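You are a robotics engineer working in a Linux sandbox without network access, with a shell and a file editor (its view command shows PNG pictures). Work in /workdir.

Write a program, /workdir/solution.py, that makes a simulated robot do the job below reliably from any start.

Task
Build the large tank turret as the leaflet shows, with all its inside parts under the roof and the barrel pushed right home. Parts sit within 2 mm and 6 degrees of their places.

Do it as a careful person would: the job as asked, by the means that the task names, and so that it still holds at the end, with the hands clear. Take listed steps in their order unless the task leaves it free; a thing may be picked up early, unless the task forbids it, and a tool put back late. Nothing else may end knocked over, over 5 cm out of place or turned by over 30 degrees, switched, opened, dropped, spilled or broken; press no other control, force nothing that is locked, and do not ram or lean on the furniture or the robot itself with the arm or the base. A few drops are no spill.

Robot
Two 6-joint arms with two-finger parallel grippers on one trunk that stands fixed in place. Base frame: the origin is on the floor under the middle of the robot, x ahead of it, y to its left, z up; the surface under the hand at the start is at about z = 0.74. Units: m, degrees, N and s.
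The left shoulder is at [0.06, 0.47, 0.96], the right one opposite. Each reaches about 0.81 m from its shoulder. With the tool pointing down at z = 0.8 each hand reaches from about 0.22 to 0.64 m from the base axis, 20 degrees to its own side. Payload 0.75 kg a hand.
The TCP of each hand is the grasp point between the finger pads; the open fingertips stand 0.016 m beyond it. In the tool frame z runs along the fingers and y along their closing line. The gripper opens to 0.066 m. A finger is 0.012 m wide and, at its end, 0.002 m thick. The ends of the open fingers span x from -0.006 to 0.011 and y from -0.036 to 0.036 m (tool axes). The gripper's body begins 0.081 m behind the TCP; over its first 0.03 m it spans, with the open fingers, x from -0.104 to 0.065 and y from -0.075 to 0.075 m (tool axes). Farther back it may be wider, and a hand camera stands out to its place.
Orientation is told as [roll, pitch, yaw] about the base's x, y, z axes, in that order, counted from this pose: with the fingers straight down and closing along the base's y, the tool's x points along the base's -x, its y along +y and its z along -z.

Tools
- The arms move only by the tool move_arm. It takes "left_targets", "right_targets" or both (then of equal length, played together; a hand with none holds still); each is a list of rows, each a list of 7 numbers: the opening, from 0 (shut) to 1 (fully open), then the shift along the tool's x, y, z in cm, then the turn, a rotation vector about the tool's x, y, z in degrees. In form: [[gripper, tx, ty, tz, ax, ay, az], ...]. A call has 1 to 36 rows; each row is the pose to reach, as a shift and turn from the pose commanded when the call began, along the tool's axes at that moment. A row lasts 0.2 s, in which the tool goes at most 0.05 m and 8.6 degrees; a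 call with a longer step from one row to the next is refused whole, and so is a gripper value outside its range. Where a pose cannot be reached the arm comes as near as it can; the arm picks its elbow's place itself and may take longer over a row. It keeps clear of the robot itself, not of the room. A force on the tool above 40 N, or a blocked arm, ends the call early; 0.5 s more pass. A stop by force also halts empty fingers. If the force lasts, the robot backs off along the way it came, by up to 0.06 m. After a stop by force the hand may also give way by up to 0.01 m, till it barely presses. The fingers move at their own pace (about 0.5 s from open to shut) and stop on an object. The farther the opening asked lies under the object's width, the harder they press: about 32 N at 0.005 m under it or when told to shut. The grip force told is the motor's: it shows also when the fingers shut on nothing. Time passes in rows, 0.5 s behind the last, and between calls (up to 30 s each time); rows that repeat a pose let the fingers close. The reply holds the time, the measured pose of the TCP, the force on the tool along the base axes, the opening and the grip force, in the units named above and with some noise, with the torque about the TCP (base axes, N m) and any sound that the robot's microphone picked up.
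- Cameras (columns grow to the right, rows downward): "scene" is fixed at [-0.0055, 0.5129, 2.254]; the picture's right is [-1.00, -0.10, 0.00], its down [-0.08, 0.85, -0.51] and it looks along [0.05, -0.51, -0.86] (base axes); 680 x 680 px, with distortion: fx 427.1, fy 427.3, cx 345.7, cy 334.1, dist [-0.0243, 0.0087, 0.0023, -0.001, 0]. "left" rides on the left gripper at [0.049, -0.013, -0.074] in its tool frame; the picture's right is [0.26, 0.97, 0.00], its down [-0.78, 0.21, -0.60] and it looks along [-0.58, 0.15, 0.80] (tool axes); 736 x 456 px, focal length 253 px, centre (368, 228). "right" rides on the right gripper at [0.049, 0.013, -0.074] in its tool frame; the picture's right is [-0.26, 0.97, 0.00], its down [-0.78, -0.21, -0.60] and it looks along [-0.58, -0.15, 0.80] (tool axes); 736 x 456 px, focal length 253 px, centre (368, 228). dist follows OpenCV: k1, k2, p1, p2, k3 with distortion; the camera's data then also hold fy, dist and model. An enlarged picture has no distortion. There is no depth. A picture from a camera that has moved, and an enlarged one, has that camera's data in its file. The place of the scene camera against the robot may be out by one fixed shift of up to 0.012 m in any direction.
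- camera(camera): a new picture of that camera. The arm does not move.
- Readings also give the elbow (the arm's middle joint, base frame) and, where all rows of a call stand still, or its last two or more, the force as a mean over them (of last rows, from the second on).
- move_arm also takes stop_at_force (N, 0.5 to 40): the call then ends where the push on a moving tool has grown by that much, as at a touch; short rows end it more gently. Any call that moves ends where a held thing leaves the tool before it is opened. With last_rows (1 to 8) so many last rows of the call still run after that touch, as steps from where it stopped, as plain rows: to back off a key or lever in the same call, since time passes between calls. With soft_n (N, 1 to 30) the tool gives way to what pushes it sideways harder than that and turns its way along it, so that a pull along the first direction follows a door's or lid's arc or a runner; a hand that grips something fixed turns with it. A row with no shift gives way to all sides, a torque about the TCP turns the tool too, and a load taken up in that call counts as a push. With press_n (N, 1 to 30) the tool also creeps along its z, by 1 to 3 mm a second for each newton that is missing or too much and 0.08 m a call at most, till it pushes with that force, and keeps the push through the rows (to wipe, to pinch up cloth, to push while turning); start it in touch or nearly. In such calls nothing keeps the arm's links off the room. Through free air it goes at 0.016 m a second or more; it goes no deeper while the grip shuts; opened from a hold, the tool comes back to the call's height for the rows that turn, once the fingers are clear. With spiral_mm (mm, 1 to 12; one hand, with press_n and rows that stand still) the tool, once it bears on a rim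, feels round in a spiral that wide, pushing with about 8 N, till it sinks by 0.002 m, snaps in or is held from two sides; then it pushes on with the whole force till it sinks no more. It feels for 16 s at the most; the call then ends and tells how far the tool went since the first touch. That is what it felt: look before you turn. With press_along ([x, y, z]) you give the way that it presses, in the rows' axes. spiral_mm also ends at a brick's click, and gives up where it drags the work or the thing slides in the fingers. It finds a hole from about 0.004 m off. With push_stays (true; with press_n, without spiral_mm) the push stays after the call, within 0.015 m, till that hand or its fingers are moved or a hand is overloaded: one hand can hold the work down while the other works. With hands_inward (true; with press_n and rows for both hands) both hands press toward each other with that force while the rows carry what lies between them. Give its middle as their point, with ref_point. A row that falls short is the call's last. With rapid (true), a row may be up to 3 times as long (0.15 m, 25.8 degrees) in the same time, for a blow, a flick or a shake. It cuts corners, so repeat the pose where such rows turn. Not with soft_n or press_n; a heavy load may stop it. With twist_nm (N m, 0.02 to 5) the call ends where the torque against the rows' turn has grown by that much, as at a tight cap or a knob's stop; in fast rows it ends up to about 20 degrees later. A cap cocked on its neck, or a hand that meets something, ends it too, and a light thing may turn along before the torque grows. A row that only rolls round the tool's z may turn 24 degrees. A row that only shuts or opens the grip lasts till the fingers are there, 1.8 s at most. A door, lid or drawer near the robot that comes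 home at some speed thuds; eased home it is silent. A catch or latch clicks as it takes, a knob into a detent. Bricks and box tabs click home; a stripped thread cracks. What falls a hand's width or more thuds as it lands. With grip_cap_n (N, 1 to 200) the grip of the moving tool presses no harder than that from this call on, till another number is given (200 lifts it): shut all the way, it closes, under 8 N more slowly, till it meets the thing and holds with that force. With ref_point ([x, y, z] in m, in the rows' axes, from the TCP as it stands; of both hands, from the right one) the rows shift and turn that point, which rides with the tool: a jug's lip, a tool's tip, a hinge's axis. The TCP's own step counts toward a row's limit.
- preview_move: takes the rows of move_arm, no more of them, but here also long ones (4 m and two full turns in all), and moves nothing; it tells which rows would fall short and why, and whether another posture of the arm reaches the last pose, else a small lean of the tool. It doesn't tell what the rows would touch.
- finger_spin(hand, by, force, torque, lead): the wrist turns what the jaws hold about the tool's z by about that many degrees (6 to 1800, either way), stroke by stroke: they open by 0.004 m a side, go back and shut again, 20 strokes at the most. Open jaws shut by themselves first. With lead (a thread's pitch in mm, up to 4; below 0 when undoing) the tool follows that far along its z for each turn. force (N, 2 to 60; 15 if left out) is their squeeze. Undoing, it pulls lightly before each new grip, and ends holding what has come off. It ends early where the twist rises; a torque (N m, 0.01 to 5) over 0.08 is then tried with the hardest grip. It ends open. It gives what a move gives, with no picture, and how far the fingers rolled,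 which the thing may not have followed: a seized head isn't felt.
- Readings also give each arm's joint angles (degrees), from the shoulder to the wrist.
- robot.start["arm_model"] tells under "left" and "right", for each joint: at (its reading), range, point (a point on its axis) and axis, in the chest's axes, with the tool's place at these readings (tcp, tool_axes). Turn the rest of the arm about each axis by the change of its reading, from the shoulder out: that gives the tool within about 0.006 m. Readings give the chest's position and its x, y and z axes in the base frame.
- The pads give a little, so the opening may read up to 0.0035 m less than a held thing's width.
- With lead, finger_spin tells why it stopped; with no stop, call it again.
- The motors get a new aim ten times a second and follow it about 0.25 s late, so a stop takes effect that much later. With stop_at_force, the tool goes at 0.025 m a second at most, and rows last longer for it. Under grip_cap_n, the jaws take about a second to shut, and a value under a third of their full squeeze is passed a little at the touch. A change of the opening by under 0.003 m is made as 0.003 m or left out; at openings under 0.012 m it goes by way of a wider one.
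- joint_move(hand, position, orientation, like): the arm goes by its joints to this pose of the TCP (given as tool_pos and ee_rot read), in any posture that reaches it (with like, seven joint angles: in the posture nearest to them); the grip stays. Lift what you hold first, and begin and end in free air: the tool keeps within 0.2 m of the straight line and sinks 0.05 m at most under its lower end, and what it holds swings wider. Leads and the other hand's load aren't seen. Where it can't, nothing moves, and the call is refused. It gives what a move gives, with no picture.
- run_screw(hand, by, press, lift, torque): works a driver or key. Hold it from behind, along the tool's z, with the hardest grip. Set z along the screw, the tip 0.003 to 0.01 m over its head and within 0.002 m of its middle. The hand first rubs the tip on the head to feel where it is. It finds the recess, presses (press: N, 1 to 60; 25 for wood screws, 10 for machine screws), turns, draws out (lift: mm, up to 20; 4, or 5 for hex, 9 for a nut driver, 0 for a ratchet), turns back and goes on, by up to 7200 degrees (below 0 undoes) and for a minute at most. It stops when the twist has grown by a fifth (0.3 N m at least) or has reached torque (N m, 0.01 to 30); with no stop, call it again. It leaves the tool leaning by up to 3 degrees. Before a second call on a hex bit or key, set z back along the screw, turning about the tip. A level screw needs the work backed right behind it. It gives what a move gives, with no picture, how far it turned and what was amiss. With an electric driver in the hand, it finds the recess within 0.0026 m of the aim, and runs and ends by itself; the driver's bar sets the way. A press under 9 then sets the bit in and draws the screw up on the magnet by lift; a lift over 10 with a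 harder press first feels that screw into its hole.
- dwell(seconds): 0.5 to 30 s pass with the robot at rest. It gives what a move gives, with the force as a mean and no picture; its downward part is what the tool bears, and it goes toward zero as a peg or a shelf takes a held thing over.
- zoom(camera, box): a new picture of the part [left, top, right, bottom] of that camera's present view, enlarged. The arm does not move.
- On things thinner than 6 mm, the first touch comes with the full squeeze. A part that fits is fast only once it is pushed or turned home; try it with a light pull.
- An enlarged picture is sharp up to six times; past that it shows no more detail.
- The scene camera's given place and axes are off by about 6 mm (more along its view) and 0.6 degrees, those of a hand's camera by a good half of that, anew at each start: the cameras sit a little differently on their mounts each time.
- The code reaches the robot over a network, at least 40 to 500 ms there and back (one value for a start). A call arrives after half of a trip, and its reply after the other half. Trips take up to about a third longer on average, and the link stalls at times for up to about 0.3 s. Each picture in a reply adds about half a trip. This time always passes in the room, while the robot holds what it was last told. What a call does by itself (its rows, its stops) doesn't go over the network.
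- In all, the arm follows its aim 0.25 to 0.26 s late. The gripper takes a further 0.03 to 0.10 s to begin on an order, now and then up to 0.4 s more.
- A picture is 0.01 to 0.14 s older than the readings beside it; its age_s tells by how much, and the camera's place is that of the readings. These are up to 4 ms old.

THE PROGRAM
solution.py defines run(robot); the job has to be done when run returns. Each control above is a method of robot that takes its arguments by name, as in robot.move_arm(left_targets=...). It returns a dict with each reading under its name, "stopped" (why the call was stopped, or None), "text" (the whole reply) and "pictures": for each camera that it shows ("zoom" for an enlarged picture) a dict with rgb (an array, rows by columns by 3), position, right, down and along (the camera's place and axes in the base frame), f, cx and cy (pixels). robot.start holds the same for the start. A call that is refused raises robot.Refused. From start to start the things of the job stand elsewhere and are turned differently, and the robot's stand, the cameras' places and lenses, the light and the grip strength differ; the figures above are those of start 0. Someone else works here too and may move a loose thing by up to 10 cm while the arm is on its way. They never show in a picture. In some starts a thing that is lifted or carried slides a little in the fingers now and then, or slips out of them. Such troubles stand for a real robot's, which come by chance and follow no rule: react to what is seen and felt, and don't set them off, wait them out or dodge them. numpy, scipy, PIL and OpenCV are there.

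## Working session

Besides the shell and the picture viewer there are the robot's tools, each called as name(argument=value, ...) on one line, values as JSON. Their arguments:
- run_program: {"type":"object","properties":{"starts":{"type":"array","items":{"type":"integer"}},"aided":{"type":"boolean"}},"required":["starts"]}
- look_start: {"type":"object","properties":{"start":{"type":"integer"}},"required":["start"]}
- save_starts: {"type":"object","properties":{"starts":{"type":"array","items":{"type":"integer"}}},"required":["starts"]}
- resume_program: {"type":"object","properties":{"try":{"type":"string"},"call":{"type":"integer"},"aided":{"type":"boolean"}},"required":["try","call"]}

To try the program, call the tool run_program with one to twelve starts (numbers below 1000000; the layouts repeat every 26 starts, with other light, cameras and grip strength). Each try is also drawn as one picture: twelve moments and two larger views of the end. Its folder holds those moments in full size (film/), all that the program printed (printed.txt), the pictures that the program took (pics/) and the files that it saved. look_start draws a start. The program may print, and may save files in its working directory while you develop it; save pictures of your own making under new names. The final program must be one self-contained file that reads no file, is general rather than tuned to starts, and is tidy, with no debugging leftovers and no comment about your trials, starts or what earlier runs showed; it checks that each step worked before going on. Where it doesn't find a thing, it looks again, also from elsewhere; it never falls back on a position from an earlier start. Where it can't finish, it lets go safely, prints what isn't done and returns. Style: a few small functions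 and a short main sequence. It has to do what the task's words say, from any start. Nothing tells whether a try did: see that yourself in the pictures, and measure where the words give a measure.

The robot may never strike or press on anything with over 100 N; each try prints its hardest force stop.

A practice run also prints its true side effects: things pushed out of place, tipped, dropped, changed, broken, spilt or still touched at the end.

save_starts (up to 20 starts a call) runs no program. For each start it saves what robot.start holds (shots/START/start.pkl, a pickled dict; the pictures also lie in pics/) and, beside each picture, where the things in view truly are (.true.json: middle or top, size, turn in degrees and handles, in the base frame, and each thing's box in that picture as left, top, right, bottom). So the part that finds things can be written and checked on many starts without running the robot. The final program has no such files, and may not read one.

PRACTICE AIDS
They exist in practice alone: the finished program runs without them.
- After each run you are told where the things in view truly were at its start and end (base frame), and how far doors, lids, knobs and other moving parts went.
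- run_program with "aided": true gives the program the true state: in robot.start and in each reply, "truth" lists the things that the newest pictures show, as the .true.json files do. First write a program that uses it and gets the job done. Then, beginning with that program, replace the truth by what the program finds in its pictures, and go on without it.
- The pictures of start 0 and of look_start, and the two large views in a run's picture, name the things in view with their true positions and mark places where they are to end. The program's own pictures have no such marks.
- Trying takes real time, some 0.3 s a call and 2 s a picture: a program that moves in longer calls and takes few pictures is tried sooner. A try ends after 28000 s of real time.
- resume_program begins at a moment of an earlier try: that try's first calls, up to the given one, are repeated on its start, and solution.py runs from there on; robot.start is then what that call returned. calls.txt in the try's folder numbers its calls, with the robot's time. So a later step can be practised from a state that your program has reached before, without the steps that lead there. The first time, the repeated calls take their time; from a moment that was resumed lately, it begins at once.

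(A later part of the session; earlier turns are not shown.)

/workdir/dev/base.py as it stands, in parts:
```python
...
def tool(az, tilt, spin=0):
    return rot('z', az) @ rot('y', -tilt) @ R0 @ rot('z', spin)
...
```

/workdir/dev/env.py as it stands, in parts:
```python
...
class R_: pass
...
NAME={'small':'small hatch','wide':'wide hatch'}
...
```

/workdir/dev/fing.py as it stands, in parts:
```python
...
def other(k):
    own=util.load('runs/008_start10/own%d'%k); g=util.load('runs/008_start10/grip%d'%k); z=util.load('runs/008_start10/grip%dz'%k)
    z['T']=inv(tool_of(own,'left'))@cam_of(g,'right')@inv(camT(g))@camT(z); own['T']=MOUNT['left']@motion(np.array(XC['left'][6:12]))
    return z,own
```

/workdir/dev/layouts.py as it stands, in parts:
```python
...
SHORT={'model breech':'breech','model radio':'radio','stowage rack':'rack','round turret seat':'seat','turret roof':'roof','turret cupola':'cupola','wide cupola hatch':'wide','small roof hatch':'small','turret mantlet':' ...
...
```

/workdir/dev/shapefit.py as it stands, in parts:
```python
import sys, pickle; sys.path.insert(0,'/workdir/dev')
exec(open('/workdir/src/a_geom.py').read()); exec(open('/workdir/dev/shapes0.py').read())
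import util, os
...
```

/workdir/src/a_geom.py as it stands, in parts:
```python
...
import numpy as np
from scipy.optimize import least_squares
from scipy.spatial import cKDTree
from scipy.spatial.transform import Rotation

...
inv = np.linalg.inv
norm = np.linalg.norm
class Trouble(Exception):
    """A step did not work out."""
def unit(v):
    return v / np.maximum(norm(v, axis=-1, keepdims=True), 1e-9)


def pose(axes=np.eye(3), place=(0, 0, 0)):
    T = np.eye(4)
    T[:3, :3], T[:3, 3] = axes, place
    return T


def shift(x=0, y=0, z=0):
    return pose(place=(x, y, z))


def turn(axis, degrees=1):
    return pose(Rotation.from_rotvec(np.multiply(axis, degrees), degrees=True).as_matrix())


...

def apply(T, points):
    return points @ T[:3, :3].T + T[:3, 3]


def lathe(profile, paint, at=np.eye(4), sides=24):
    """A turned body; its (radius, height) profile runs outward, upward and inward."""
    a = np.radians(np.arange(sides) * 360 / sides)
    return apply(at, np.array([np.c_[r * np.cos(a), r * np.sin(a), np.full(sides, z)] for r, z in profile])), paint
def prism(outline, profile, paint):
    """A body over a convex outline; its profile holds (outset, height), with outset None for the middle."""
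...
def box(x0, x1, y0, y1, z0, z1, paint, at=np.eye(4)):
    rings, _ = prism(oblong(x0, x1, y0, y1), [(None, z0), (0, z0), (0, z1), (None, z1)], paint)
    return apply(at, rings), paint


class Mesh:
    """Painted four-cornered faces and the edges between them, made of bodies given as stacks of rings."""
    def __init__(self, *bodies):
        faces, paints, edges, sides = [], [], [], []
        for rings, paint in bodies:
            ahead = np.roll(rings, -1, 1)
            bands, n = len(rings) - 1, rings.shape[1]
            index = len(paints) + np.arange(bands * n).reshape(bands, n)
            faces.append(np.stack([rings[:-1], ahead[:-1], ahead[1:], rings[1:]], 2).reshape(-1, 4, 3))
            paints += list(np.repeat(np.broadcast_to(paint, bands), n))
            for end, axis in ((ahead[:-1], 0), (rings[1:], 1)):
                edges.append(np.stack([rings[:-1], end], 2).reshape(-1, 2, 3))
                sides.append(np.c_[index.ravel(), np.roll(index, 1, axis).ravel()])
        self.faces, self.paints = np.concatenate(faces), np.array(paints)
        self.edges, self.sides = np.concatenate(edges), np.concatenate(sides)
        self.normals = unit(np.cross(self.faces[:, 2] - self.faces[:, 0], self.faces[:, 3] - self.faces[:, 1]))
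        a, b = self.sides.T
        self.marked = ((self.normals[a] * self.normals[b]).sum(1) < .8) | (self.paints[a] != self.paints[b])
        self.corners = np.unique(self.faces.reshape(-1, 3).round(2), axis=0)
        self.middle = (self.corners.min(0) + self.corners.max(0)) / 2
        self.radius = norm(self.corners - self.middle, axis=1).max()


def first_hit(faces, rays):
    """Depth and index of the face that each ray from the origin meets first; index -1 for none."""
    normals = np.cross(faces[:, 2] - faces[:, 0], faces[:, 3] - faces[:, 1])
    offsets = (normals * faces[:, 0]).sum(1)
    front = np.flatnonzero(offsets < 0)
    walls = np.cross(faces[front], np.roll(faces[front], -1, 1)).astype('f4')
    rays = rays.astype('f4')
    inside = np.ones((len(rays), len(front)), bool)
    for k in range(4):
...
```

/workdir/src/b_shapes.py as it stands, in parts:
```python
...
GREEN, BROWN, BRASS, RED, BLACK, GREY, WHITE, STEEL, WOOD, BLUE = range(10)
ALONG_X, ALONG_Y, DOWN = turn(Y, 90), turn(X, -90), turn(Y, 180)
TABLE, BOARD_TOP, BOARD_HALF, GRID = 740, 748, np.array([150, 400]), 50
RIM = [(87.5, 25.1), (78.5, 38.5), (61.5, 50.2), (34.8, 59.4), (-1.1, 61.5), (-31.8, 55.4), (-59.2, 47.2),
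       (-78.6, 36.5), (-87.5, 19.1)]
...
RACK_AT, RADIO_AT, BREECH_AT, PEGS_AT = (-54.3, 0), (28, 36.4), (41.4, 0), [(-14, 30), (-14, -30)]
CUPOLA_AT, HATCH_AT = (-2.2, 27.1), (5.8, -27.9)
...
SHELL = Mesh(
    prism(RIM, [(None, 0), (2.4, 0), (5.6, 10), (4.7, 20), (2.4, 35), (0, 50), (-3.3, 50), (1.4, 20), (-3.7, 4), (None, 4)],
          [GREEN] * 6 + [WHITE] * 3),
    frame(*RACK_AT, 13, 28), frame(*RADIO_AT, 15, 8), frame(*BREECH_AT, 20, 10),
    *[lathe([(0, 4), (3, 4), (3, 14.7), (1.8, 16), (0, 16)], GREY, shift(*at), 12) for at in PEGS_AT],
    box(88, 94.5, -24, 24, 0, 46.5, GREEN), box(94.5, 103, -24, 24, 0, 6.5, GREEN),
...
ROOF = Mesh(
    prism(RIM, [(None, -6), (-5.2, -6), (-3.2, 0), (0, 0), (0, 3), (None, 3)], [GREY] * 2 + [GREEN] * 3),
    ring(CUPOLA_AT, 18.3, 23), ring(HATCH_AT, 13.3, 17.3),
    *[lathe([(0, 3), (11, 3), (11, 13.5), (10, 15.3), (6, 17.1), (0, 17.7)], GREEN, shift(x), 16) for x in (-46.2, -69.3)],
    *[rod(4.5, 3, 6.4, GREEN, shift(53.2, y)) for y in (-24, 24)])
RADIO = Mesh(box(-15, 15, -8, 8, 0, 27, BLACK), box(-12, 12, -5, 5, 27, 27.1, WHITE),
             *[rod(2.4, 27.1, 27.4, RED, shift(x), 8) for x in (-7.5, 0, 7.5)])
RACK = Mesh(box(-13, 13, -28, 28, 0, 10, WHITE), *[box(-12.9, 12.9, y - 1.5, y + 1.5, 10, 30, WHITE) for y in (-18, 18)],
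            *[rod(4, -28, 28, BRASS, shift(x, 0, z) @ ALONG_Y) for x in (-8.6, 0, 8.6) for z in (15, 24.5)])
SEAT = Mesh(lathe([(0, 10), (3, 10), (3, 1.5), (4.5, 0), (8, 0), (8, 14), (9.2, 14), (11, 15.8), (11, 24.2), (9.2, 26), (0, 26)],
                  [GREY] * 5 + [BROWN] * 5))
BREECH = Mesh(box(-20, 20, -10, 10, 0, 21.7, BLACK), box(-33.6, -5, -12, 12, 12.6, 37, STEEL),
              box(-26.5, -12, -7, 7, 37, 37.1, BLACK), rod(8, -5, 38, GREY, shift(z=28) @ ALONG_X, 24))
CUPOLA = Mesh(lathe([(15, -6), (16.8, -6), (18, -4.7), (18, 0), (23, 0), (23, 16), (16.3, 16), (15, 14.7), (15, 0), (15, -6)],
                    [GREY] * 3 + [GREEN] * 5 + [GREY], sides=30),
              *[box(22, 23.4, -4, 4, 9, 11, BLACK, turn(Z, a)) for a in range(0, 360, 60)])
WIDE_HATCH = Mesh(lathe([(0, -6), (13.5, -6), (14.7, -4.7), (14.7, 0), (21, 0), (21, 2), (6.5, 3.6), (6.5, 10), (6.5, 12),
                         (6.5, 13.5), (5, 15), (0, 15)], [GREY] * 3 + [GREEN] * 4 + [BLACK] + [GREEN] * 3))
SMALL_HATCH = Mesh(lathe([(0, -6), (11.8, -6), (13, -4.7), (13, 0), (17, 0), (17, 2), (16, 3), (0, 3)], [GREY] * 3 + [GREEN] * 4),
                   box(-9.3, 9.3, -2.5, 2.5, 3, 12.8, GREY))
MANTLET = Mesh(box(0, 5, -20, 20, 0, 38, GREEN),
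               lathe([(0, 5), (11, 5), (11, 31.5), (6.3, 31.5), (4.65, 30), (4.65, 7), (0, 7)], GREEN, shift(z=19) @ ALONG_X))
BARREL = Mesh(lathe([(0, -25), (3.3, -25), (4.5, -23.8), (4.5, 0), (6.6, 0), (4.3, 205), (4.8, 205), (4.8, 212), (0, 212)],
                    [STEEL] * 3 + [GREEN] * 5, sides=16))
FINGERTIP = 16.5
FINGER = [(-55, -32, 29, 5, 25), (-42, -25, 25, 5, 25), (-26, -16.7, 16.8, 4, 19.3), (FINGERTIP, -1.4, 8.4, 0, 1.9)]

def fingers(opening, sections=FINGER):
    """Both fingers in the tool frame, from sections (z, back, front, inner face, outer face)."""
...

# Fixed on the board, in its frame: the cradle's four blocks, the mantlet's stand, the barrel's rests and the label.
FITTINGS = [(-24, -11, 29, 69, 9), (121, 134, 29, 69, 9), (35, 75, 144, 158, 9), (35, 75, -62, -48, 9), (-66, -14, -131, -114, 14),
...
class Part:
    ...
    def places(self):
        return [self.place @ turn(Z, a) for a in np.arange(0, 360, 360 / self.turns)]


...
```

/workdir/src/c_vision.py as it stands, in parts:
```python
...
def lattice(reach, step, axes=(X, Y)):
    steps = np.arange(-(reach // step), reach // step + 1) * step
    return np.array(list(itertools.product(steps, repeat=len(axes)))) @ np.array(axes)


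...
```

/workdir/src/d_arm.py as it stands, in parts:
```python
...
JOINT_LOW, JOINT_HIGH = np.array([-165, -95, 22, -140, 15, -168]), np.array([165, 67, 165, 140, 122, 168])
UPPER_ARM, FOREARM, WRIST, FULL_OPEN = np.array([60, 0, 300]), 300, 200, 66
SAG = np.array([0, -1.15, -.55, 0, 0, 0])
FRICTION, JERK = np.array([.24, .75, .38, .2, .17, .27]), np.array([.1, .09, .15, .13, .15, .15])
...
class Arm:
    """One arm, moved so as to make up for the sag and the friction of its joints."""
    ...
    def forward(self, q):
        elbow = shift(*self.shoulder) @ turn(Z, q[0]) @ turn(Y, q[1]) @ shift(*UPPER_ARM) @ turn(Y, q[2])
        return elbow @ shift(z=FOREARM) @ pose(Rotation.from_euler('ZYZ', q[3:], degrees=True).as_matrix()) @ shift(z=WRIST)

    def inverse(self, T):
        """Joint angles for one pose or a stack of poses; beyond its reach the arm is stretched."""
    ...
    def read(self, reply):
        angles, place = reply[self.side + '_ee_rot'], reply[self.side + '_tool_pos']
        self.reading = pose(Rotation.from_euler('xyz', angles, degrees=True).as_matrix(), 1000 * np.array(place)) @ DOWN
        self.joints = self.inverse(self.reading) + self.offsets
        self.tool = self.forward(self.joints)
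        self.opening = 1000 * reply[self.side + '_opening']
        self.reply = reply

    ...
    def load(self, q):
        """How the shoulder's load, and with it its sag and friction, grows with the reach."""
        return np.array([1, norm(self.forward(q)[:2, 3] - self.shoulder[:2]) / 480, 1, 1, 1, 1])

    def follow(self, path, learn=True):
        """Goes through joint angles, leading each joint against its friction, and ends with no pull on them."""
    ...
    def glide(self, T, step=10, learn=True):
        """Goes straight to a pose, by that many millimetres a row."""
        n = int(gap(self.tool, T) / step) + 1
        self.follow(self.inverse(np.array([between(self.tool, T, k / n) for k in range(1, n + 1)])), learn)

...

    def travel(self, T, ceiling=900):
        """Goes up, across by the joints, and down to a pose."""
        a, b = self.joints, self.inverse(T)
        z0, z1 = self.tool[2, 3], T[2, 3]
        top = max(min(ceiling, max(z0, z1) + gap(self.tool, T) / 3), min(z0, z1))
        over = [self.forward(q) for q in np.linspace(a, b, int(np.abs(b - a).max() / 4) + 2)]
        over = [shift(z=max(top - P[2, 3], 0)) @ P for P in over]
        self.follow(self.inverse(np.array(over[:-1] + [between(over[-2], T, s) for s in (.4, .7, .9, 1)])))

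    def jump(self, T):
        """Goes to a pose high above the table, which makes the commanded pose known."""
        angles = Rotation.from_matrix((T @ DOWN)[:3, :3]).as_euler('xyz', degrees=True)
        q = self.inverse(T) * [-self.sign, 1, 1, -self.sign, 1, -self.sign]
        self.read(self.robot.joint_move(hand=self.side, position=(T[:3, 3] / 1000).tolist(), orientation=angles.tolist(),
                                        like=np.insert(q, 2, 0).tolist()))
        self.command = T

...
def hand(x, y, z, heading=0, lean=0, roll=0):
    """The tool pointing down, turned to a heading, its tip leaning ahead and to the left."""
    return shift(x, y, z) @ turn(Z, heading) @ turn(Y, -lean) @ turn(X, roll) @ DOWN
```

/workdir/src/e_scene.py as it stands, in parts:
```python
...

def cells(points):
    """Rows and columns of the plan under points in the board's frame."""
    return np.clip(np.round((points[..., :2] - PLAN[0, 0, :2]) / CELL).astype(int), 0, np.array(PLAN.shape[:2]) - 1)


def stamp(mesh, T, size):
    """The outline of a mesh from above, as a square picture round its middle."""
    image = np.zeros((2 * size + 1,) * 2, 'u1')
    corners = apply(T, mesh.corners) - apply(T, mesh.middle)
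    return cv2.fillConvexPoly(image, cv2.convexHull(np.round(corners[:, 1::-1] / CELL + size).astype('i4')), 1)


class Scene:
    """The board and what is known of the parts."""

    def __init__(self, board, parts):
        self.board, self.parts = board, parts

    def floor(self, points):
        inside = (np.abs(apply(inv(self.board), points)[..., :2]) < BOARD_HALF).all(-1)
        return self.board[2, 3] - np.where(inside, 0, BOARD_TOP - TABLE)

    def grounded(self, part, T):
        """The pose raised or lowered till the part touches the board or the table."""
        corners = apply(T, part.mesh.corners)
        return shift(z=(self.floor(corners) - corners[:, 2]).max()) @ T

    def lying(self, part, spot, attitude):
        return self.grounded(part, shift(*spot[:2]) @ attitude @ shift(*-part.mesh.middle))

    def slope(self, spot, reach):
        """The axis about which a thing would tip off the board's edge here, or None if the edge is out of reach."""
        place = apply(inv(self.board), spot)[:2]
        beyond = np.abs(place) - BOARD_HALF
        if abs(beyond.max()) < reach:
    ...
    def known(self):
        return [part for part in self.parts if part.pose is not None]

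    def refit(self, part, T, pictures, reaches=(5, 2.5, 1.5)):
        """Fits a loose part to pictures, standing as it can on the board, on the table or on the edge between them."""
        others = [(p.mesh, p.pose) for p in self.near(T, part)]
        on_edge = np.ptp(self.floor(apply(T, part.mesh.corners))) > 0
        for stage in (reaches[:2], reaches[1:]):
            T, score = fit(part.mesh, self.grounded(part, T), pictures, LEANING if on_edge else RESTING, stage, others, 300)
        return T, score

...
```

View /workdir/pics/sheet.png

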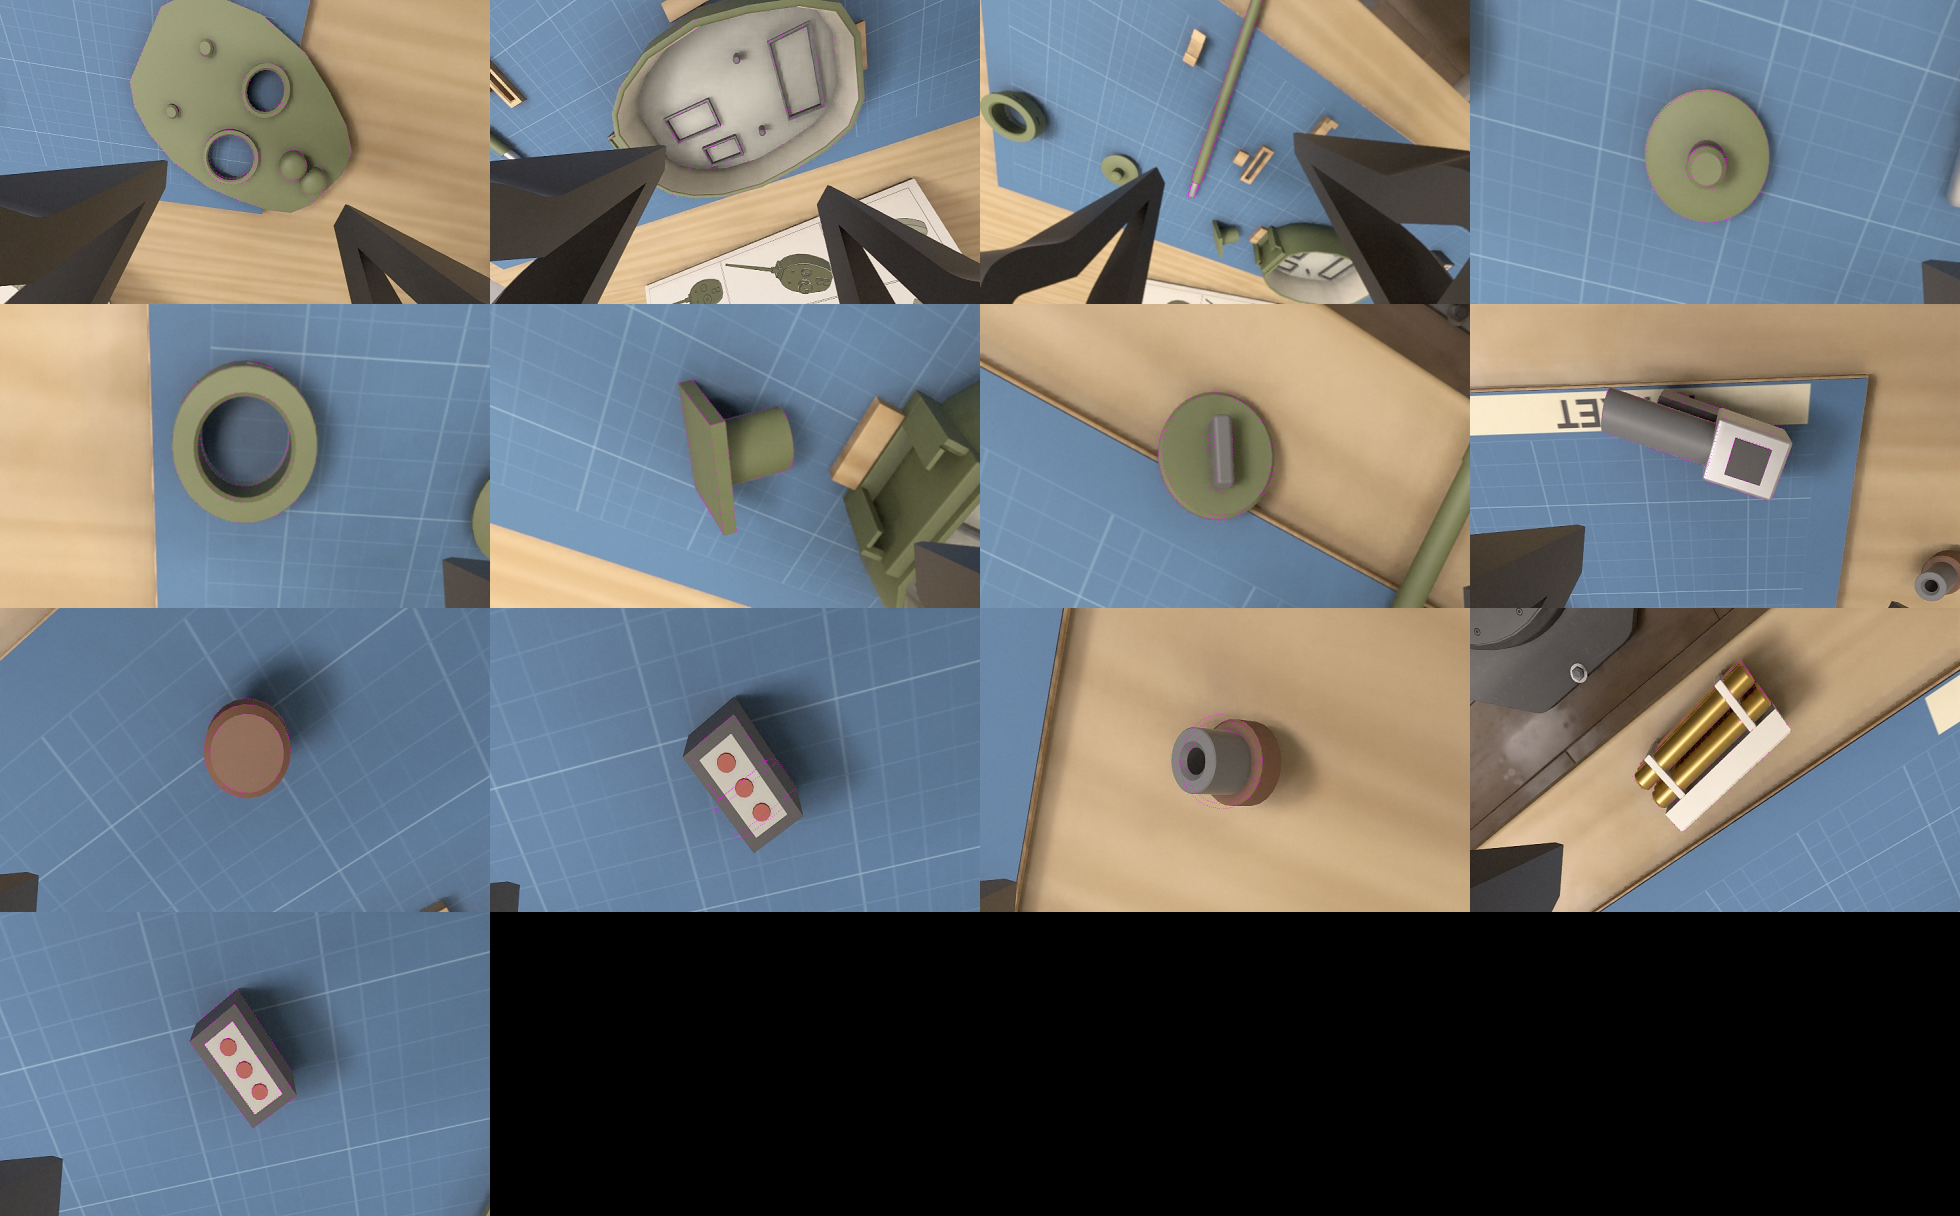

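```bash
cd /workdir && python3 - <<'EOF'
import re
s=open('src/a_geom.py').read()
s=s.replace("""        faces, paints, edges, sides = [], [], [], []
        for rings""","""        self.bodies, faces, paints, edges, sides = bodies, [], [], [], []
        for rings""")
s=s.replace("""        self.radius = norm(self.corners - self.middle, axis=1).max()
""","""        self.radius = norm(self.corners - self.middle, axis=1).max()

    def points(self, step):
        \"\"\"The corners, and points about a step apart along the long edges.\"\"\"
        long = self.edges[norm(self.edges[:, 1] - self.edges[:, 0], axis=1) > step]
        points = np.concatenate([self.corners] + [np.linspace(a, b, int(norm(b - a) / step) + 2) for a, b in long])
        return points[np.unique((3 * points / step).round(), axis=0, return_index=True)[1]]

    def joined(self, other, T):
        return Mesh(*self.bodies, *[(apply(T, rings), paint) for rings, paint in other.bodies])
""")
s=s.replace("""def apply(T, points):
    return points @ T[:3, :3].T + T[:3, 3]
""","""def apply(T, points):
    return points @ T[:3, :3].T + T[:3, 3]


def apply_each(poses, points):
    return points @ np.swapaxes(poses[:, :3, :3], 1, 2) + poses[:, None, :3, 3]
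""")
open('src/a_geom.py','w').write(s)

s=open('src/b_shapes.py').read()
i=s.index("# Fixed on the board")
s=s[:i]+'''FINGER_POINTS = fingers(.2).points(5)
BODY_POINTS = Mesh(box(-108, 69, -79, 79, -110, -77, BLACK), box(-36, 78, -40, 40, -77, -57, BLACK),
                   box(-36, 33, -79, 79, -77, -55, BLACK)).points(16)


def hand_points(openings):
    """Points of the hand in the tool frame, for each of some openings."""
    spread = np.r_[np.sign(FINGER_POINTS * Y), 0 * BODY_POINTS] / 2
    return np.r_[FINGER_POINTS, BODY_POINTS] + np.multiply.outer(np.minimum(openings, FULL_OPEN), spread)


# Fixed on the board, in its frame: the cradle's four blocks, the mantlet's stand, the barrel's notched rests and the label.
FITTINGS = [(-24, -11, 29, 69, 9), (121, 134, 29, 69, 9), (35, 75, 144, 158, 9), (35, 75, -62, -48, 9),
            (-66, -14, -131, -114, 14), (-49, -30, -151, -137, 14),
            *[(x0, x1, y, y + 16, z) for y in (-103, -239) for x0, x1, z in ((-125, -120, 18), (-120, -104, 10.5), (-104, -99, 18))],
            (-149, -131, 214, 378, 0)]
BOARD = Mesh(box(-150, 150, -400, 400, -8, 0, BLUE), *[box(x0, x1, y0, y1, -1, z, WOOD) for x0, x1, y0, y1, z in FITTINGS])
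LEANS, ROUND = (0, 8, -8, 16, -16, 25, -25, 34, -34, 43, -43, 52, -52), range(0, 360, 20)
FLIPS = LEANS + tuple(sign * a for a in (65, 90, 102, 115, 135, 180) for sign in (1, -1))


def grips(width, at, past, headings=(0, 180), leans=LEANS, cost=0):
    """Tool poses that hold a part round the origin of `at`, with the fingertips that far past it."""
    return [(at @ turn(Z, heading) @ turn(Y, -lean) @ DOWN @ shift(-3.5, 0, past - FINGERTIP), width, cost)
            for heading in headings for lean in leans]


class Part:
    """A thing of the kit: its place in the turret, how it may lie and be held, and where it is now.

    `turns` counts the ways round that it fits, `sink` is how deep it goes in, and `ups` point up when it lies at rest."""

    def __init__(self, name, mesh, colours, place, turns, sink, ups, holds):
        self.name, self.mesh, self.colours, self.turns, self.sink = name, mesh, colours, turns, sink
        self.places = np.array([place @ turn(Z, a) for a in np.arange(0, 360, 360 / turns)])
        self.rests = [pose(Rotation.align_vectors([Z], [up])[0].as_matrix()) for up in unit(np.array(ups, float))]
        self.grips, self.widths, self.costs = map(np.array, zip(*holds))
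        self.points, self.pose = mesh.points(6), None


def kit():
    """The parts in the leaflet's order."""
    return [
        Part('shell', SHELL, [GREEN, WHITE], np.eye(4), 1, 0, [Z],
             [g for side in (1, -1) for g in grips(3.3, shift(-1, 61 * side, 40) @ turn(X, 9 * side), 10)]),
        Part('rack', RACK, [BRASS, WHITE], shift(*RACK_AT, 4), 2, 6.5, [Z, X, Y, -Z],
             grips(25.5, shift(z=25), 4.5, (90, 270)) + grips(56, shift(z=20), 5, leans=FLIPS, cost=1)),
        Part('radio', RADIO, [BLACK, RED, WHITE], shift(*RADIO_AT, 4), 2, 6.5, [Z, Y, X, -Z],
             grips(16, shift(z=21), 3.5, leans=FLIPS) + grips(30, shift(z=21), 3.5, (90, 270), FLIPS)),
        *[Part('seat', SEAT, [BROWN, GREY], shift(*at, 4), 18, 12, [Z, (1, 0, .19), (1, 0, -1.1), -Z],
               grips(22, shift(z=20), 5, ROUND, FLIPS)) for at in PEGS_AT],
        Part('breech', BREECH, [BLACK, GREY, WHITE], shift(*BREECH_AT, 4), 1, 6.5, [Z, Y, -Y, -Z],
             grips(24, shift(-12, 0, 29), 7)
             + [g for a in (90, -90) for g in grips(37, shift(-12, 0, 18.5) @ turn(X, a), 5)]
             + [g for a in range(-180, 180, 15) for g in grips(16, shift(28, 0, 28) @ turn(X, a), 5, leans=LEANS[:7], cost=2)]),
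        Part('mantlet', MANTLET, [GREEN], shift(95, 0, 6.5), 1, 32, [(-.285, 0, 1), X, Z, Y, -Y],
             grips(22, shift(21, 0, 19), 6, leans=FLIPS)
             + [g for a in (-90, -45, -20, 20, 45, 90) for g in grips(22, shift(21, 0, 19) @ turn(X, a), 6, leans=LEANS[:7], cost=2)]),
        Part('roof', ROOF, [GREEN], shift(z=50), 1, 6, [Z],
             grips(24.5, shift(2.2, -2.7, 3) @ turn(Z, 8.3), 6, leans=LEANS[:9])
             + grips(22, shift(-46.2, 0, 10), 5.5, (0, 30, 150, 180, 210, 330), cost=4)),
        Part('small hatch', SMALL_HATCH, [GREEN], shift(*HATCH_AT, 56), 2, 6, [Z, (1, 0, -1.3), (0, 1, -1.5)],
             grips(5, shift(z=9), 4) + grips(18.6, shift(z=9), 4, (90, 270), cost=.5)
             + grips(34, shift(z=1), 3, range(0, 360, 30), FLIPS, cost=2)),
        Part('cupola', CUPOLA, [GREEN], shift(*CUPOLA_AT, 56), 6, 6, [Z, X, -Z], grips(46, shift(z=9), 6, range(0, 360, 15), FLIPS)),
        Part('wide hatch', WIDE_HATCH, [GREEN], shift(*CUPOLA_AT, 72), 18, 6, [Z, (1, 0, -1.3)],
             grips(13, shift(z=10), 4.5, ROUND) + grips(42, shift(z=1), 3, (0, 180), FLIPS[7:], cost=2)),
        Part('barrel', BARREL, [GREEN], shift(126.5, 0, 25.5) @ ALONG_X, 36, 25, [-X],
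             [g for a in range(-30, 31, 10) for g in grips(12.3, shift(z=45) @ turn(Z, a) @ turn(Y, -90), 4, leans=LEANS[:11])])]
'''
s=s.replace("FINGERTIP = 16.5\n","FINGERTIP, FULL_OPEN = 16.5, 66\n")
open('src/b_shapes.py','w').write(s)
s=open('src/d_arm.py').read()
s=s.replace("UPPER_ARM, FOREARM, WRIST, FULL_OPEN = np.array([60, 0, 300]), 300, 200, 66","UPPER_ARM, FOREARM, WRIST = np.array([60, 0, 300]), 300, 200")
i,j=s.index("    def travel("),s.index("    def jump(")
s=s[:i]+'''    def travel(self, T, lifts=lambda way: np.zeros(len(way))):
        """Goes to a pose by the joints, with each pose on the way lifted by as much as `lifts` asks for."""
        a, b = self.joints, self.inverse(T)
        way = np.array([self.forward(q) for q in np.linspace(a, b, int((np.abs(b - a) / PACE).max()) + 2)])
        way[:, 2, 3] += maximum_filter1d(np.maximum(lifts(way), 0), 3)
        if way[0, 2, 3] > self.tool[2, 3] + 3:
            self.glide(way[0], learn=False)
        self.follow(self.inverse(way[1:]))
        if way[-1, 2, 3] > T[2, 3]:
            self.glide(T)

'''+s[j:]
s=s.replace("SAG = np.array([0, -1.15, -.55, 0, 0, 0])","SAG, PACE = np.array([0, -1.15, -.55, 0, 0, 0]), np.array([3, 3, 4, 6, 6, 8])")
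open('src/d_arm.py','w').write(s)
s=open('src/a_geom.py').read()
s=s.replace("from scipy.optimize import least_squares\nfrom scipy.spatial import cKDTree\n","from scipy.ndimage import maximum_filter1d\nfrom scipy.optimize import least_squares\n")
open('src/a_geom.py','w').write(s)

s=open('src/e_scene.py').read()
i,j=s.index("def cells("),s.index("def stamp(")
s=s[:i]+s[j:]
s=s.replace('''class Scene:
    """The board and what is known of the parts."""

    def __init__(self, board, parts):
        self.board, self.parts = board, parts

    def floor(self, points):
        inside = (np.abs(apply(inv(self.board), points)[..., :2]) < BOARD_HALF).all(-1)
        return self.board[2, 3] - np.where(inside, 0, BOARD_TOP - TABLE)

    def grounded(self, part, T):
        """The pose raised or lowered till the part touches the board or the table."""
        corners = apply(T, part.mesh.corners)
        return shift(z=(self.floor(corners) - corners[:, 2]).max()) @ T
''','''class Chart:
    """The heights of some placed meshes and of the table under them, by the square millimetre."""

    def __init__(self, table, things):
        self.heights = {0: np.full((900, 1500), table, 'f4')}
        faces = np.concatenate([apply(T, mesh.faces) for mesh, T in things])
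        for face in faces[np.argsort(faces[..., 2].max(1))]:
            cv2.fillConvexPoly(self.heights[0], np.stack(self.cells(face)[::-1], 1), face[:, 2].max())

    @staticmethod
    def cells(points):
        return np.clip(points[..., 0] + .5, 0, 899).astype('i4'), np.clip(points[..., 1] + 750.5, 0, 1499).astype('i4')

    def under(self, points, margin=0):
        """The greatest height within a margin of each point; with a margin below zero, the least."""
        if margin not in self.heights:
            disc = cv2.getStructuringElement(cv2.MORPH_ELLIPSE, (2 * abs(margin) + 1,) * 2)
            self.heights[margin] = (cv2.dilate if margin > 0 else cv2.erode)(self.heights[0], disc)
        return self.heights[margin][self.cells(points)]

    def lift(self, points, margin=0):
        """How far a body of points has to rise to stand on what is under it."""
        return (self.under(points, margin) - points[..., 2]).max(-1)


class Scene:
    """The board and what is known of the parts that are not yet built in."""

    def __init__(self, board, parts):
        self.board, self.parts = board, list(parts)
        self.ground = self.chart(*parts)

    def chart(self, *without, more=()):
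        things = [(part.mesh, part.pose) for part in self.known() if part not in without]
        return Chart(self.board[2, 3] + TABLE - BOARD_TOP, [(BOARD, self.board), *things, *more])

    def grounded(self, part, T):
        """The pose raised or lowered till the part touches the board or the table."""
        return shift(z=self.ground.lift(apply(T, part.points), -2)) @ T
''')
s=s.replace("on_edge = np.ptp(self.floor(apply(T, part.mesh.corners))) > 0","on_edge = np.ptp(self.ground.under(apply(T, part.points), -2)) > 0")
open('src/e_scene.py','w').write(s)
EOF
cat > src/e_scene2.py <<'EOF'


# ---------------------------------------------------------------- planning

MOVE_COST, SLACK = 4, 5
SPOTS = lattice(380, 10)[np.abs(lattice(380, 10)[:, 0] + 15) < 115]  # where things may be set down, in the board's frame


def awkwardness(arm, part, poses, chart):
    """What each grip costs an arm at each of some poses of a part; infinite where it cannot be had."""
    tools = (poses[:, None] @ part.grips).reshape(-1, 4, 4)
    costs, usable = np.full(len(tools), np.inf), np.flatnonzero(tools[:, 2, 2] < -.55)
    if len(usable):
        spare = np.minimum(arm.spare(tools[usable]), arm.spare(shift(z=50) @ tools[usable]))
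        usable, spare = usable[spare > 3], spare[spare > 3]
        grip = usable % len(part.grips)
        points = apply_each(tools[usable].astype('f4'), hand_points(part.widths + SLACK).astype('f4')[grip])
        costs[usable] = part.costs[grip] + 5 * (1 + tools[usable, 2, 2]) + 12 / spare
        for margin, penalty in ((0, np.inf), (2, 1.5), (5, .5)):
            costs[usable] += np.where(chart.lift(points, margin) > -margin / 2 - .5, penalty, 0)
    return costs.reshape(len(poses), -1)


def stopovers(scene, arms, part, chart):
    """Poses in which a part could lie free on the board: near each arm, and between them."""
    spots, poses = apply(scene.board, SPOTS), []
    far = np.array([norm(spots[:, :2] - arm.shoulder[:2], axis=1) for arm in arms])
    for rest in part.rests[:2]:
        for heading in np.arange(0, 360 / (part.turns if rest[2, 2] > .999 else 1), 22.5):
            T = turn(Z, heading) @ rest @ shift(*-part.mesh.middle)
            T = shift(z=-apply(T, part.points)[:, 2].min()) @ T
            points = spots[:, None] + apply(T, part.points)
            free = (chart.under(points, 6) < spots[0, 2] + 1).all(1) & (chart.lift(points) > -1)
            free &= (chart.under(points, -8) > spots[0, 2] - 1).mean(1) > .85
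            crowded = sum(35 * (chart.under(points, margin).max(1) > spots[0, 2] + 11) for margin in (14, 28))
            for distance in (*np.abs(far - 440), far.max(0)) if free.any() else ():
                poses.append(shift(*spots[np.where(free, distance + crowded, np.inf).argmin()]) @ T)
    return np.array(poses).reshape(-1, 4, 4)


def first_move(start, stops, goals):
    """Of the cheapest way to a goal, the first grip and the index of the pose to go to among stops and goals.

    Each argument holds the costs of all grips, a row for each pose."""
    costs = np.r_[stops, 1.5 * goals]
    to_go = np.r_[np.full(len(stops), np.inf), np.zeros(len(goals))]
    for _ in range(3):
        to_go = np.minimum(to_go, ((to_go[:, None] + costs).min(0) + costs).min(1) + MOVE_COST)
    totals = start + to_go[:, None] + costs
    index, grip = np.unravel_index(totals.argmin(), totals.shape)
    return grip, index, totals.min()


def plan(scene, arms, part, goals, fitters, reserved=()):
    """The arm, the grip and the pose for a part's next move, and whether that pose is one of the goals.

    With no goals, any upright pose clear of what is reserved will do."""
    chart = scene.chart(part)

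    def costs(poses, able=arms):
        return np.hstack([awkwardness(arm, part, poses, chart) + (0 if arm in able else np.inf) for arm in arms])

    stops = stopovers(scene, arms, part, scene.chart(part, more=reserved))
    if goals is None:
        goals = stops[np.abs(stops[:, 2, :3] @ part.rests[0][2, :3]) > .99]
    grip, index, total = first_move(costs(part.pose[None]), costs(stops), costs(goals, fitters))
    note('plan', part=part.name, total=total)
    if not np.isfinite(total):
        raise Trouble(f'there is no way to take the {part.name}')
    return arms[grip // len(part.grips)], grip % len(part.grips), np.r_[stops, goals][index], index >= len(stops)


def in_the_way(scene, site):
    """The loose parts that lie where the turret is to stand."""
    chart = Chart(0, [(SITE, site)])
    return [part for part in scene.known() if part.name != 'shell' and chart.under(apply(part.pose, part.points)).max() > 0]


def choose_site(scene, arms):
    """A pose for the shell where the left hand reaches all of it from above and the right hand can push the barrel in."""
    sites = np.array([scene.board @ shift(*spot) @ turn(Z, heading) for spot in SPOTS[SPOTS[:, 0] > -110] for heading in range(-135, -59, 15)])
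    costs = sum(np.maximum(norm(apply_each(sites, np.array([[x, 0, 0]]))[:, 0, :2] - arm.shoulder[:2], axis=1) - easy, 0) ** 2 / 400
                for arm, x, easy in ((arms[0], 115, 500), (arms[0], 0, 480), (arms[1], 170, 560)))
    sites, costs = sites[np.argsort(costs)[:3000]], np.sort(costs)[:3000]
    turret = SHELL.joined(BARREL, shift(126.5, 0, 25.5) @ ALONG_X).points(10)
    costs[scene.ground.lift(apply_each(sites, turret), 4) > .5] = np.inf
    for part in scene.known()[1:]:
        costs += 6 * (Chart(0, [(part.mesh, part.pose)]).under(apply_each(sites, SITE.points(10) * [1, 1, 0]), 5).max(1) > 0)
    note('site', cost=costs.min())
    return sites[costs.argmin()]
EOF
cat >> src/b_shapes.py <<'EOF'
EOF
python3 - <<'EOF'
s=open('/workdir/src/b_shapes.py').read()
s=s.replace("FINGERTIP, FULL_OPEN =","SITE = Mesh(*[prism(RIM, [(None, 0), (d, 0), (d, 50), (None, 50)], GREEN) for d in (14, 0, -15)], box(80, 138, -32, 32, 0, 50, GREEN))\nFINGERTIP, FULL_OPEN =")
open('/workdir/src/b_shapes.py','w').write(s)
EOF
cat >> dev/env.py <<'EOF'
NOTES=[]
def note(what,**k): NOTES.append((what,k))
def truth_scene(n):
    "scene from the saved truth of a layout (tilts guessed)"
    from layouts import things
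    r=R_(); r.start=pickle.load(open(f'/workdir/shots/{n}/start.pkl','rb')); arms=[Arm(r,s) for s in ('left','right')]
    T={}
    for cam in ('scene','left','right'):
        for x in json.load(open(f'/workdir/shots/{n}/pics/000_{cam}.true.json'))['things']:
            if 'centre' in x: k=SHORT.get(x['name'],x['name']); T[NAME.get(k,k),tuple(x['centre'])]=x
    T=[(k[0],x) for k,x in T.items()]
    b=[x for k,x in T if k=='board'][0]; parts=kit(); S=Scene(shift(1000*b['centre'][0],1000*b['centre'][1],748)@turn(Z,b['yaw']+90),parts)
    for k,x in T:
        for p in parts:
            if p.name==k and p.pose is None:
                rest=p.rests[2 if x['tilt']>120 else 1 if x['tilt']>60 else 0]
                p.pose=S.lying(p,1000*np.array(x['centre']),turn(Z,x['yaw'])@rest); break
    return arms,S
EOF
cat > dev/t_plan.py <<'EOF'
from env import *
def lean(T): return np.degrees(np.arccos(-T[2,2]))
def do(S,arms,p,goals,fitters,res):
    out=''
    for _ in range(5):
        try: arm,k,T,done=plan(S,arms,p,goals,fitters,res)
        except Trouble: return out+' FAIL!!!'
        out+=f" {arm.side[0].upper()}{lean(p.pose@p.grips[k]):.0f}>{lean(T@p.grips[k]):.0f}/w{p.widths[k]:.0f}" + (f"({NOTES[-1][1]['total']:.0f})" if NOTES[-1][1]['total']>7 and not out else '')
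        p.pose=T
        if done: return out
    return out+' LOOP'
for n in map(int,sys.argv[1:]):
    t0=time.time(); arms,S=truth_scene(n); site=choose_site(S,arms); res=[(SITE,site)]
    print(n,'board',S.board[:2,3].round(),'site',site[:2,3].round(),round(np.degrees(np.arctan2(site[1,0],site[0,0]))),'cost',round(NOTES[-1][1]['cost'],1),end=' | ')
    for p in in_the_way(S,site): print('clear',p.name+do(S,arms,p,None,arms,res),end='; ')
    shell=S.parts[0]; print('shell'+do(S,arms,shell,site[None],arms,()),end='; '); shell.pose=site
    for p in S.parts[1:]:
        if p.pose is None: p.pose=site@p.places[0]; print(p.name,'?',end='; ')
        else: print(p.name[:5]+do(S,arms,p,site@p.places,arms[1:] if p.name=='barrel' else arms[:1],res),end='; ')
        shell.mesh=shell.mesh.joined(p.mesh,p.places[0]); S.parts.remove(p)
    print(round(time.time()-t0),'s')
EOF
cd dev && python3 t_plan.py 0 1 2 3
```

```text
0 board [535. -50.] site [445. 120.] -135 cost 12.0 | clear radio L0>0/w16; shell FAIL!!!; rack L16>16/w26; radio L16>16/w30; seat R16>16/w22(8) L16>16/w22; seat L0>0/w22; breec L0>0/w24; mantl R8>8/w22(8) L24>8/w22; roof L16>16/w24; small R16>16/w5(8) L16>16/w5; cupol R8>8/w46(8) L16>16/w46; wide  R8>8/w13(7) L16>16/w13; barre R8>8/w12; 23 s
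1 board [435.   0.] site [385. 180.] -120 cost 6.0 | clear radio L8>8/w30; shell L12>12/w3; rack L0>0/w26; radio L16>16/w30; seat L8>8/w22; seat R8>8/w22(7) L8>8/w22; breec L8>8/w24; mantl R9>9/w22(7) L16>0/w22; roof L0>0/w24; small R8>8/w5 L8>8/w5; cupol R8>8/w46 L0>0/w46; wide  R8>8/w13 L8>8/w13; barre R13>8/w12; 23 s
2 board [485.  50.] site [385. 160.] -135 cost 0.0 | shell L12>12/w3; rack Lnan>0/w26; radio L8>8/w30; seat L8>8/w22; seat R8>8/w22 L8>8/w22; breec L8>8/w24; mantl R16>16/w22(8) L24>8/w22; roof L0>0/w24; small R8>8/w5 L8>8/w5; cupol R16>16/w46(8) L16>16/w46; wide  R8>8/w13 L8>8/w13; barre R8>8/w12; 23 s
3 board [485.   0.] site [385. 180.] -120 cost 6.0 | clear rack L0>0/w26; shell L18>18/w3; rack L0>0/w26; radio L16>16/w30; seat L8>8/w22; seat L8>8/w22; breec L0>0/w24; mantl R27>27/w22(9) L16>0/w22; roof L0>0/w24; small R16>16/w19(9) L16>16/w5; cupol R16>16/w46(8) L16>16/w46; wide  R16>16/w13(7) L16>16/w13; barre R25>25/w12; 25 s/workdir/dev/t_plan.py:2: RuntimeWarning: invalid value encountered in arccos
  def lean(T): return np.degrees(np.arccos(-T[2,2]))
```

```bash
cd /workdir/dev && ls ../src && cat > /tmp/t.py <<'EOF'
import sys; sys.path.insert(0,'/workdir/dev')
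from env import *
arms,S=truth_scene(0); site=choose_site(S,arms); p=S.parts[0]; ch=S.chart(p,S.parts[2])
for a in arms:
    print(awkwardness(a,p,np.array([p.pose,site]),ch).round(1))
    print(a.spare(p.pose@p.grips).round())
for r in (400,450,500,550,580):
    print(r,[arms[0].inverse(hand(60+r,470,770,0,l)).round() for l in (0,16)])
EOF
python3 /tmp/t.py
```

```text
a_geom.py
b_shapes.py
c_vision.py
d_arm.py
e_scene.py
e_scene2.py
f_bench.py
[[inf inf inf inf inf inf inf inf inf inf inf inf inf inf inf inf inf inf inf inf inf inf inf inf inf inf inf inf inf inf inf inf inf inf inf inf inf inf inf inf inf inf inf inf inf inf inf inf inf
  inf inf inf]
 [0.8 0.9 0.9 1.1 1.1 1.6 1.5 2.5 2.2 inf 5.6 inf inf 0.8 0.9 0.9 1.  1.1 1.4 1.6 2.1 2.7 3.3 inf inf inf 0.5 0.6 0.6 0.7 0.7 1.  1.  1.5 1.4 2.  2.  2.8 inf 0.5 0.6 0.6 0.7 0.7 1.  1.  1.4 1.5 2.
  inf 2.7 inf]]
[-11. -11. -11. -11. -11. -11. -11. -12. -12. -13. -13. -16. -15. -11. -11. -11. -11. -11. -11. -11. -12. -12. -13. -14. -15. -16. -11. -11. -11. -11. -11. -11. -11. -12. -12.  -1. -14.   1. -15.
 -11. -11. -11. -11. -11. -11. -11. -12.  -9. -13.  -1. -15.   1.]
[[inf inf inf inf inf inf inf inf inf inf inf inf inf inf inf inf inf inf inf inf inf inf inf inf inf inf inf inf inf inf inf inf inf inf inf inf inf inf inf inf inf inf inf inf inf inf inf inf inf
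  inf inf inf]
 [inf inf inf inf inf inf inf inf 4.2 inf 4.8 inf inf inf inf inf inf inf inf inf inf inf 2.9 inf inf inf inf inf inf inf inf inf inf inf inf inf 5.  inf inf inf inf inf inf inf inf inf inf inf inf
  inf inf inf]]
[-11. -11. -11. -11. -11. -11. -11. -12. -12. -13. -14. -15. -16. -11. -11. -11. -11. -11. -11. -11. -12. -12. -13. -13. -16. -15. -11. -11. -11. -11. -11. -11. -11. -12. -12. -13.  -3. -15.  -0.
 -11. -11. -11. -11. -11. -11. -11. -12. -12.  -4. -14.  -0. -15.]
400 [array([  0.,  29., 109.,   0.,  42.,   0.]), array([  0.,  24., 122.,   0.,  18.,   0.])]
450 [array([ 0., 36., 95.,  0., 49.,  0.]), array([  0.,  30., 110.,   0.,  24.,   0.])]
500 [array([ 0., 44., 80.,  0., 56.,  0.]), array([ 0., 36., 97.,  0., 31.,  0.])]
550 [array([ 0., 53., 61.,  0., 66.,  0.]), array([ 0., 44., 82.,  0., 39.,  0.])]
580 [array([ 0., 61., 45.,  0., 74.,  0.]), array([ 0., 49., 71.,  0., 44.,  0.])]
```

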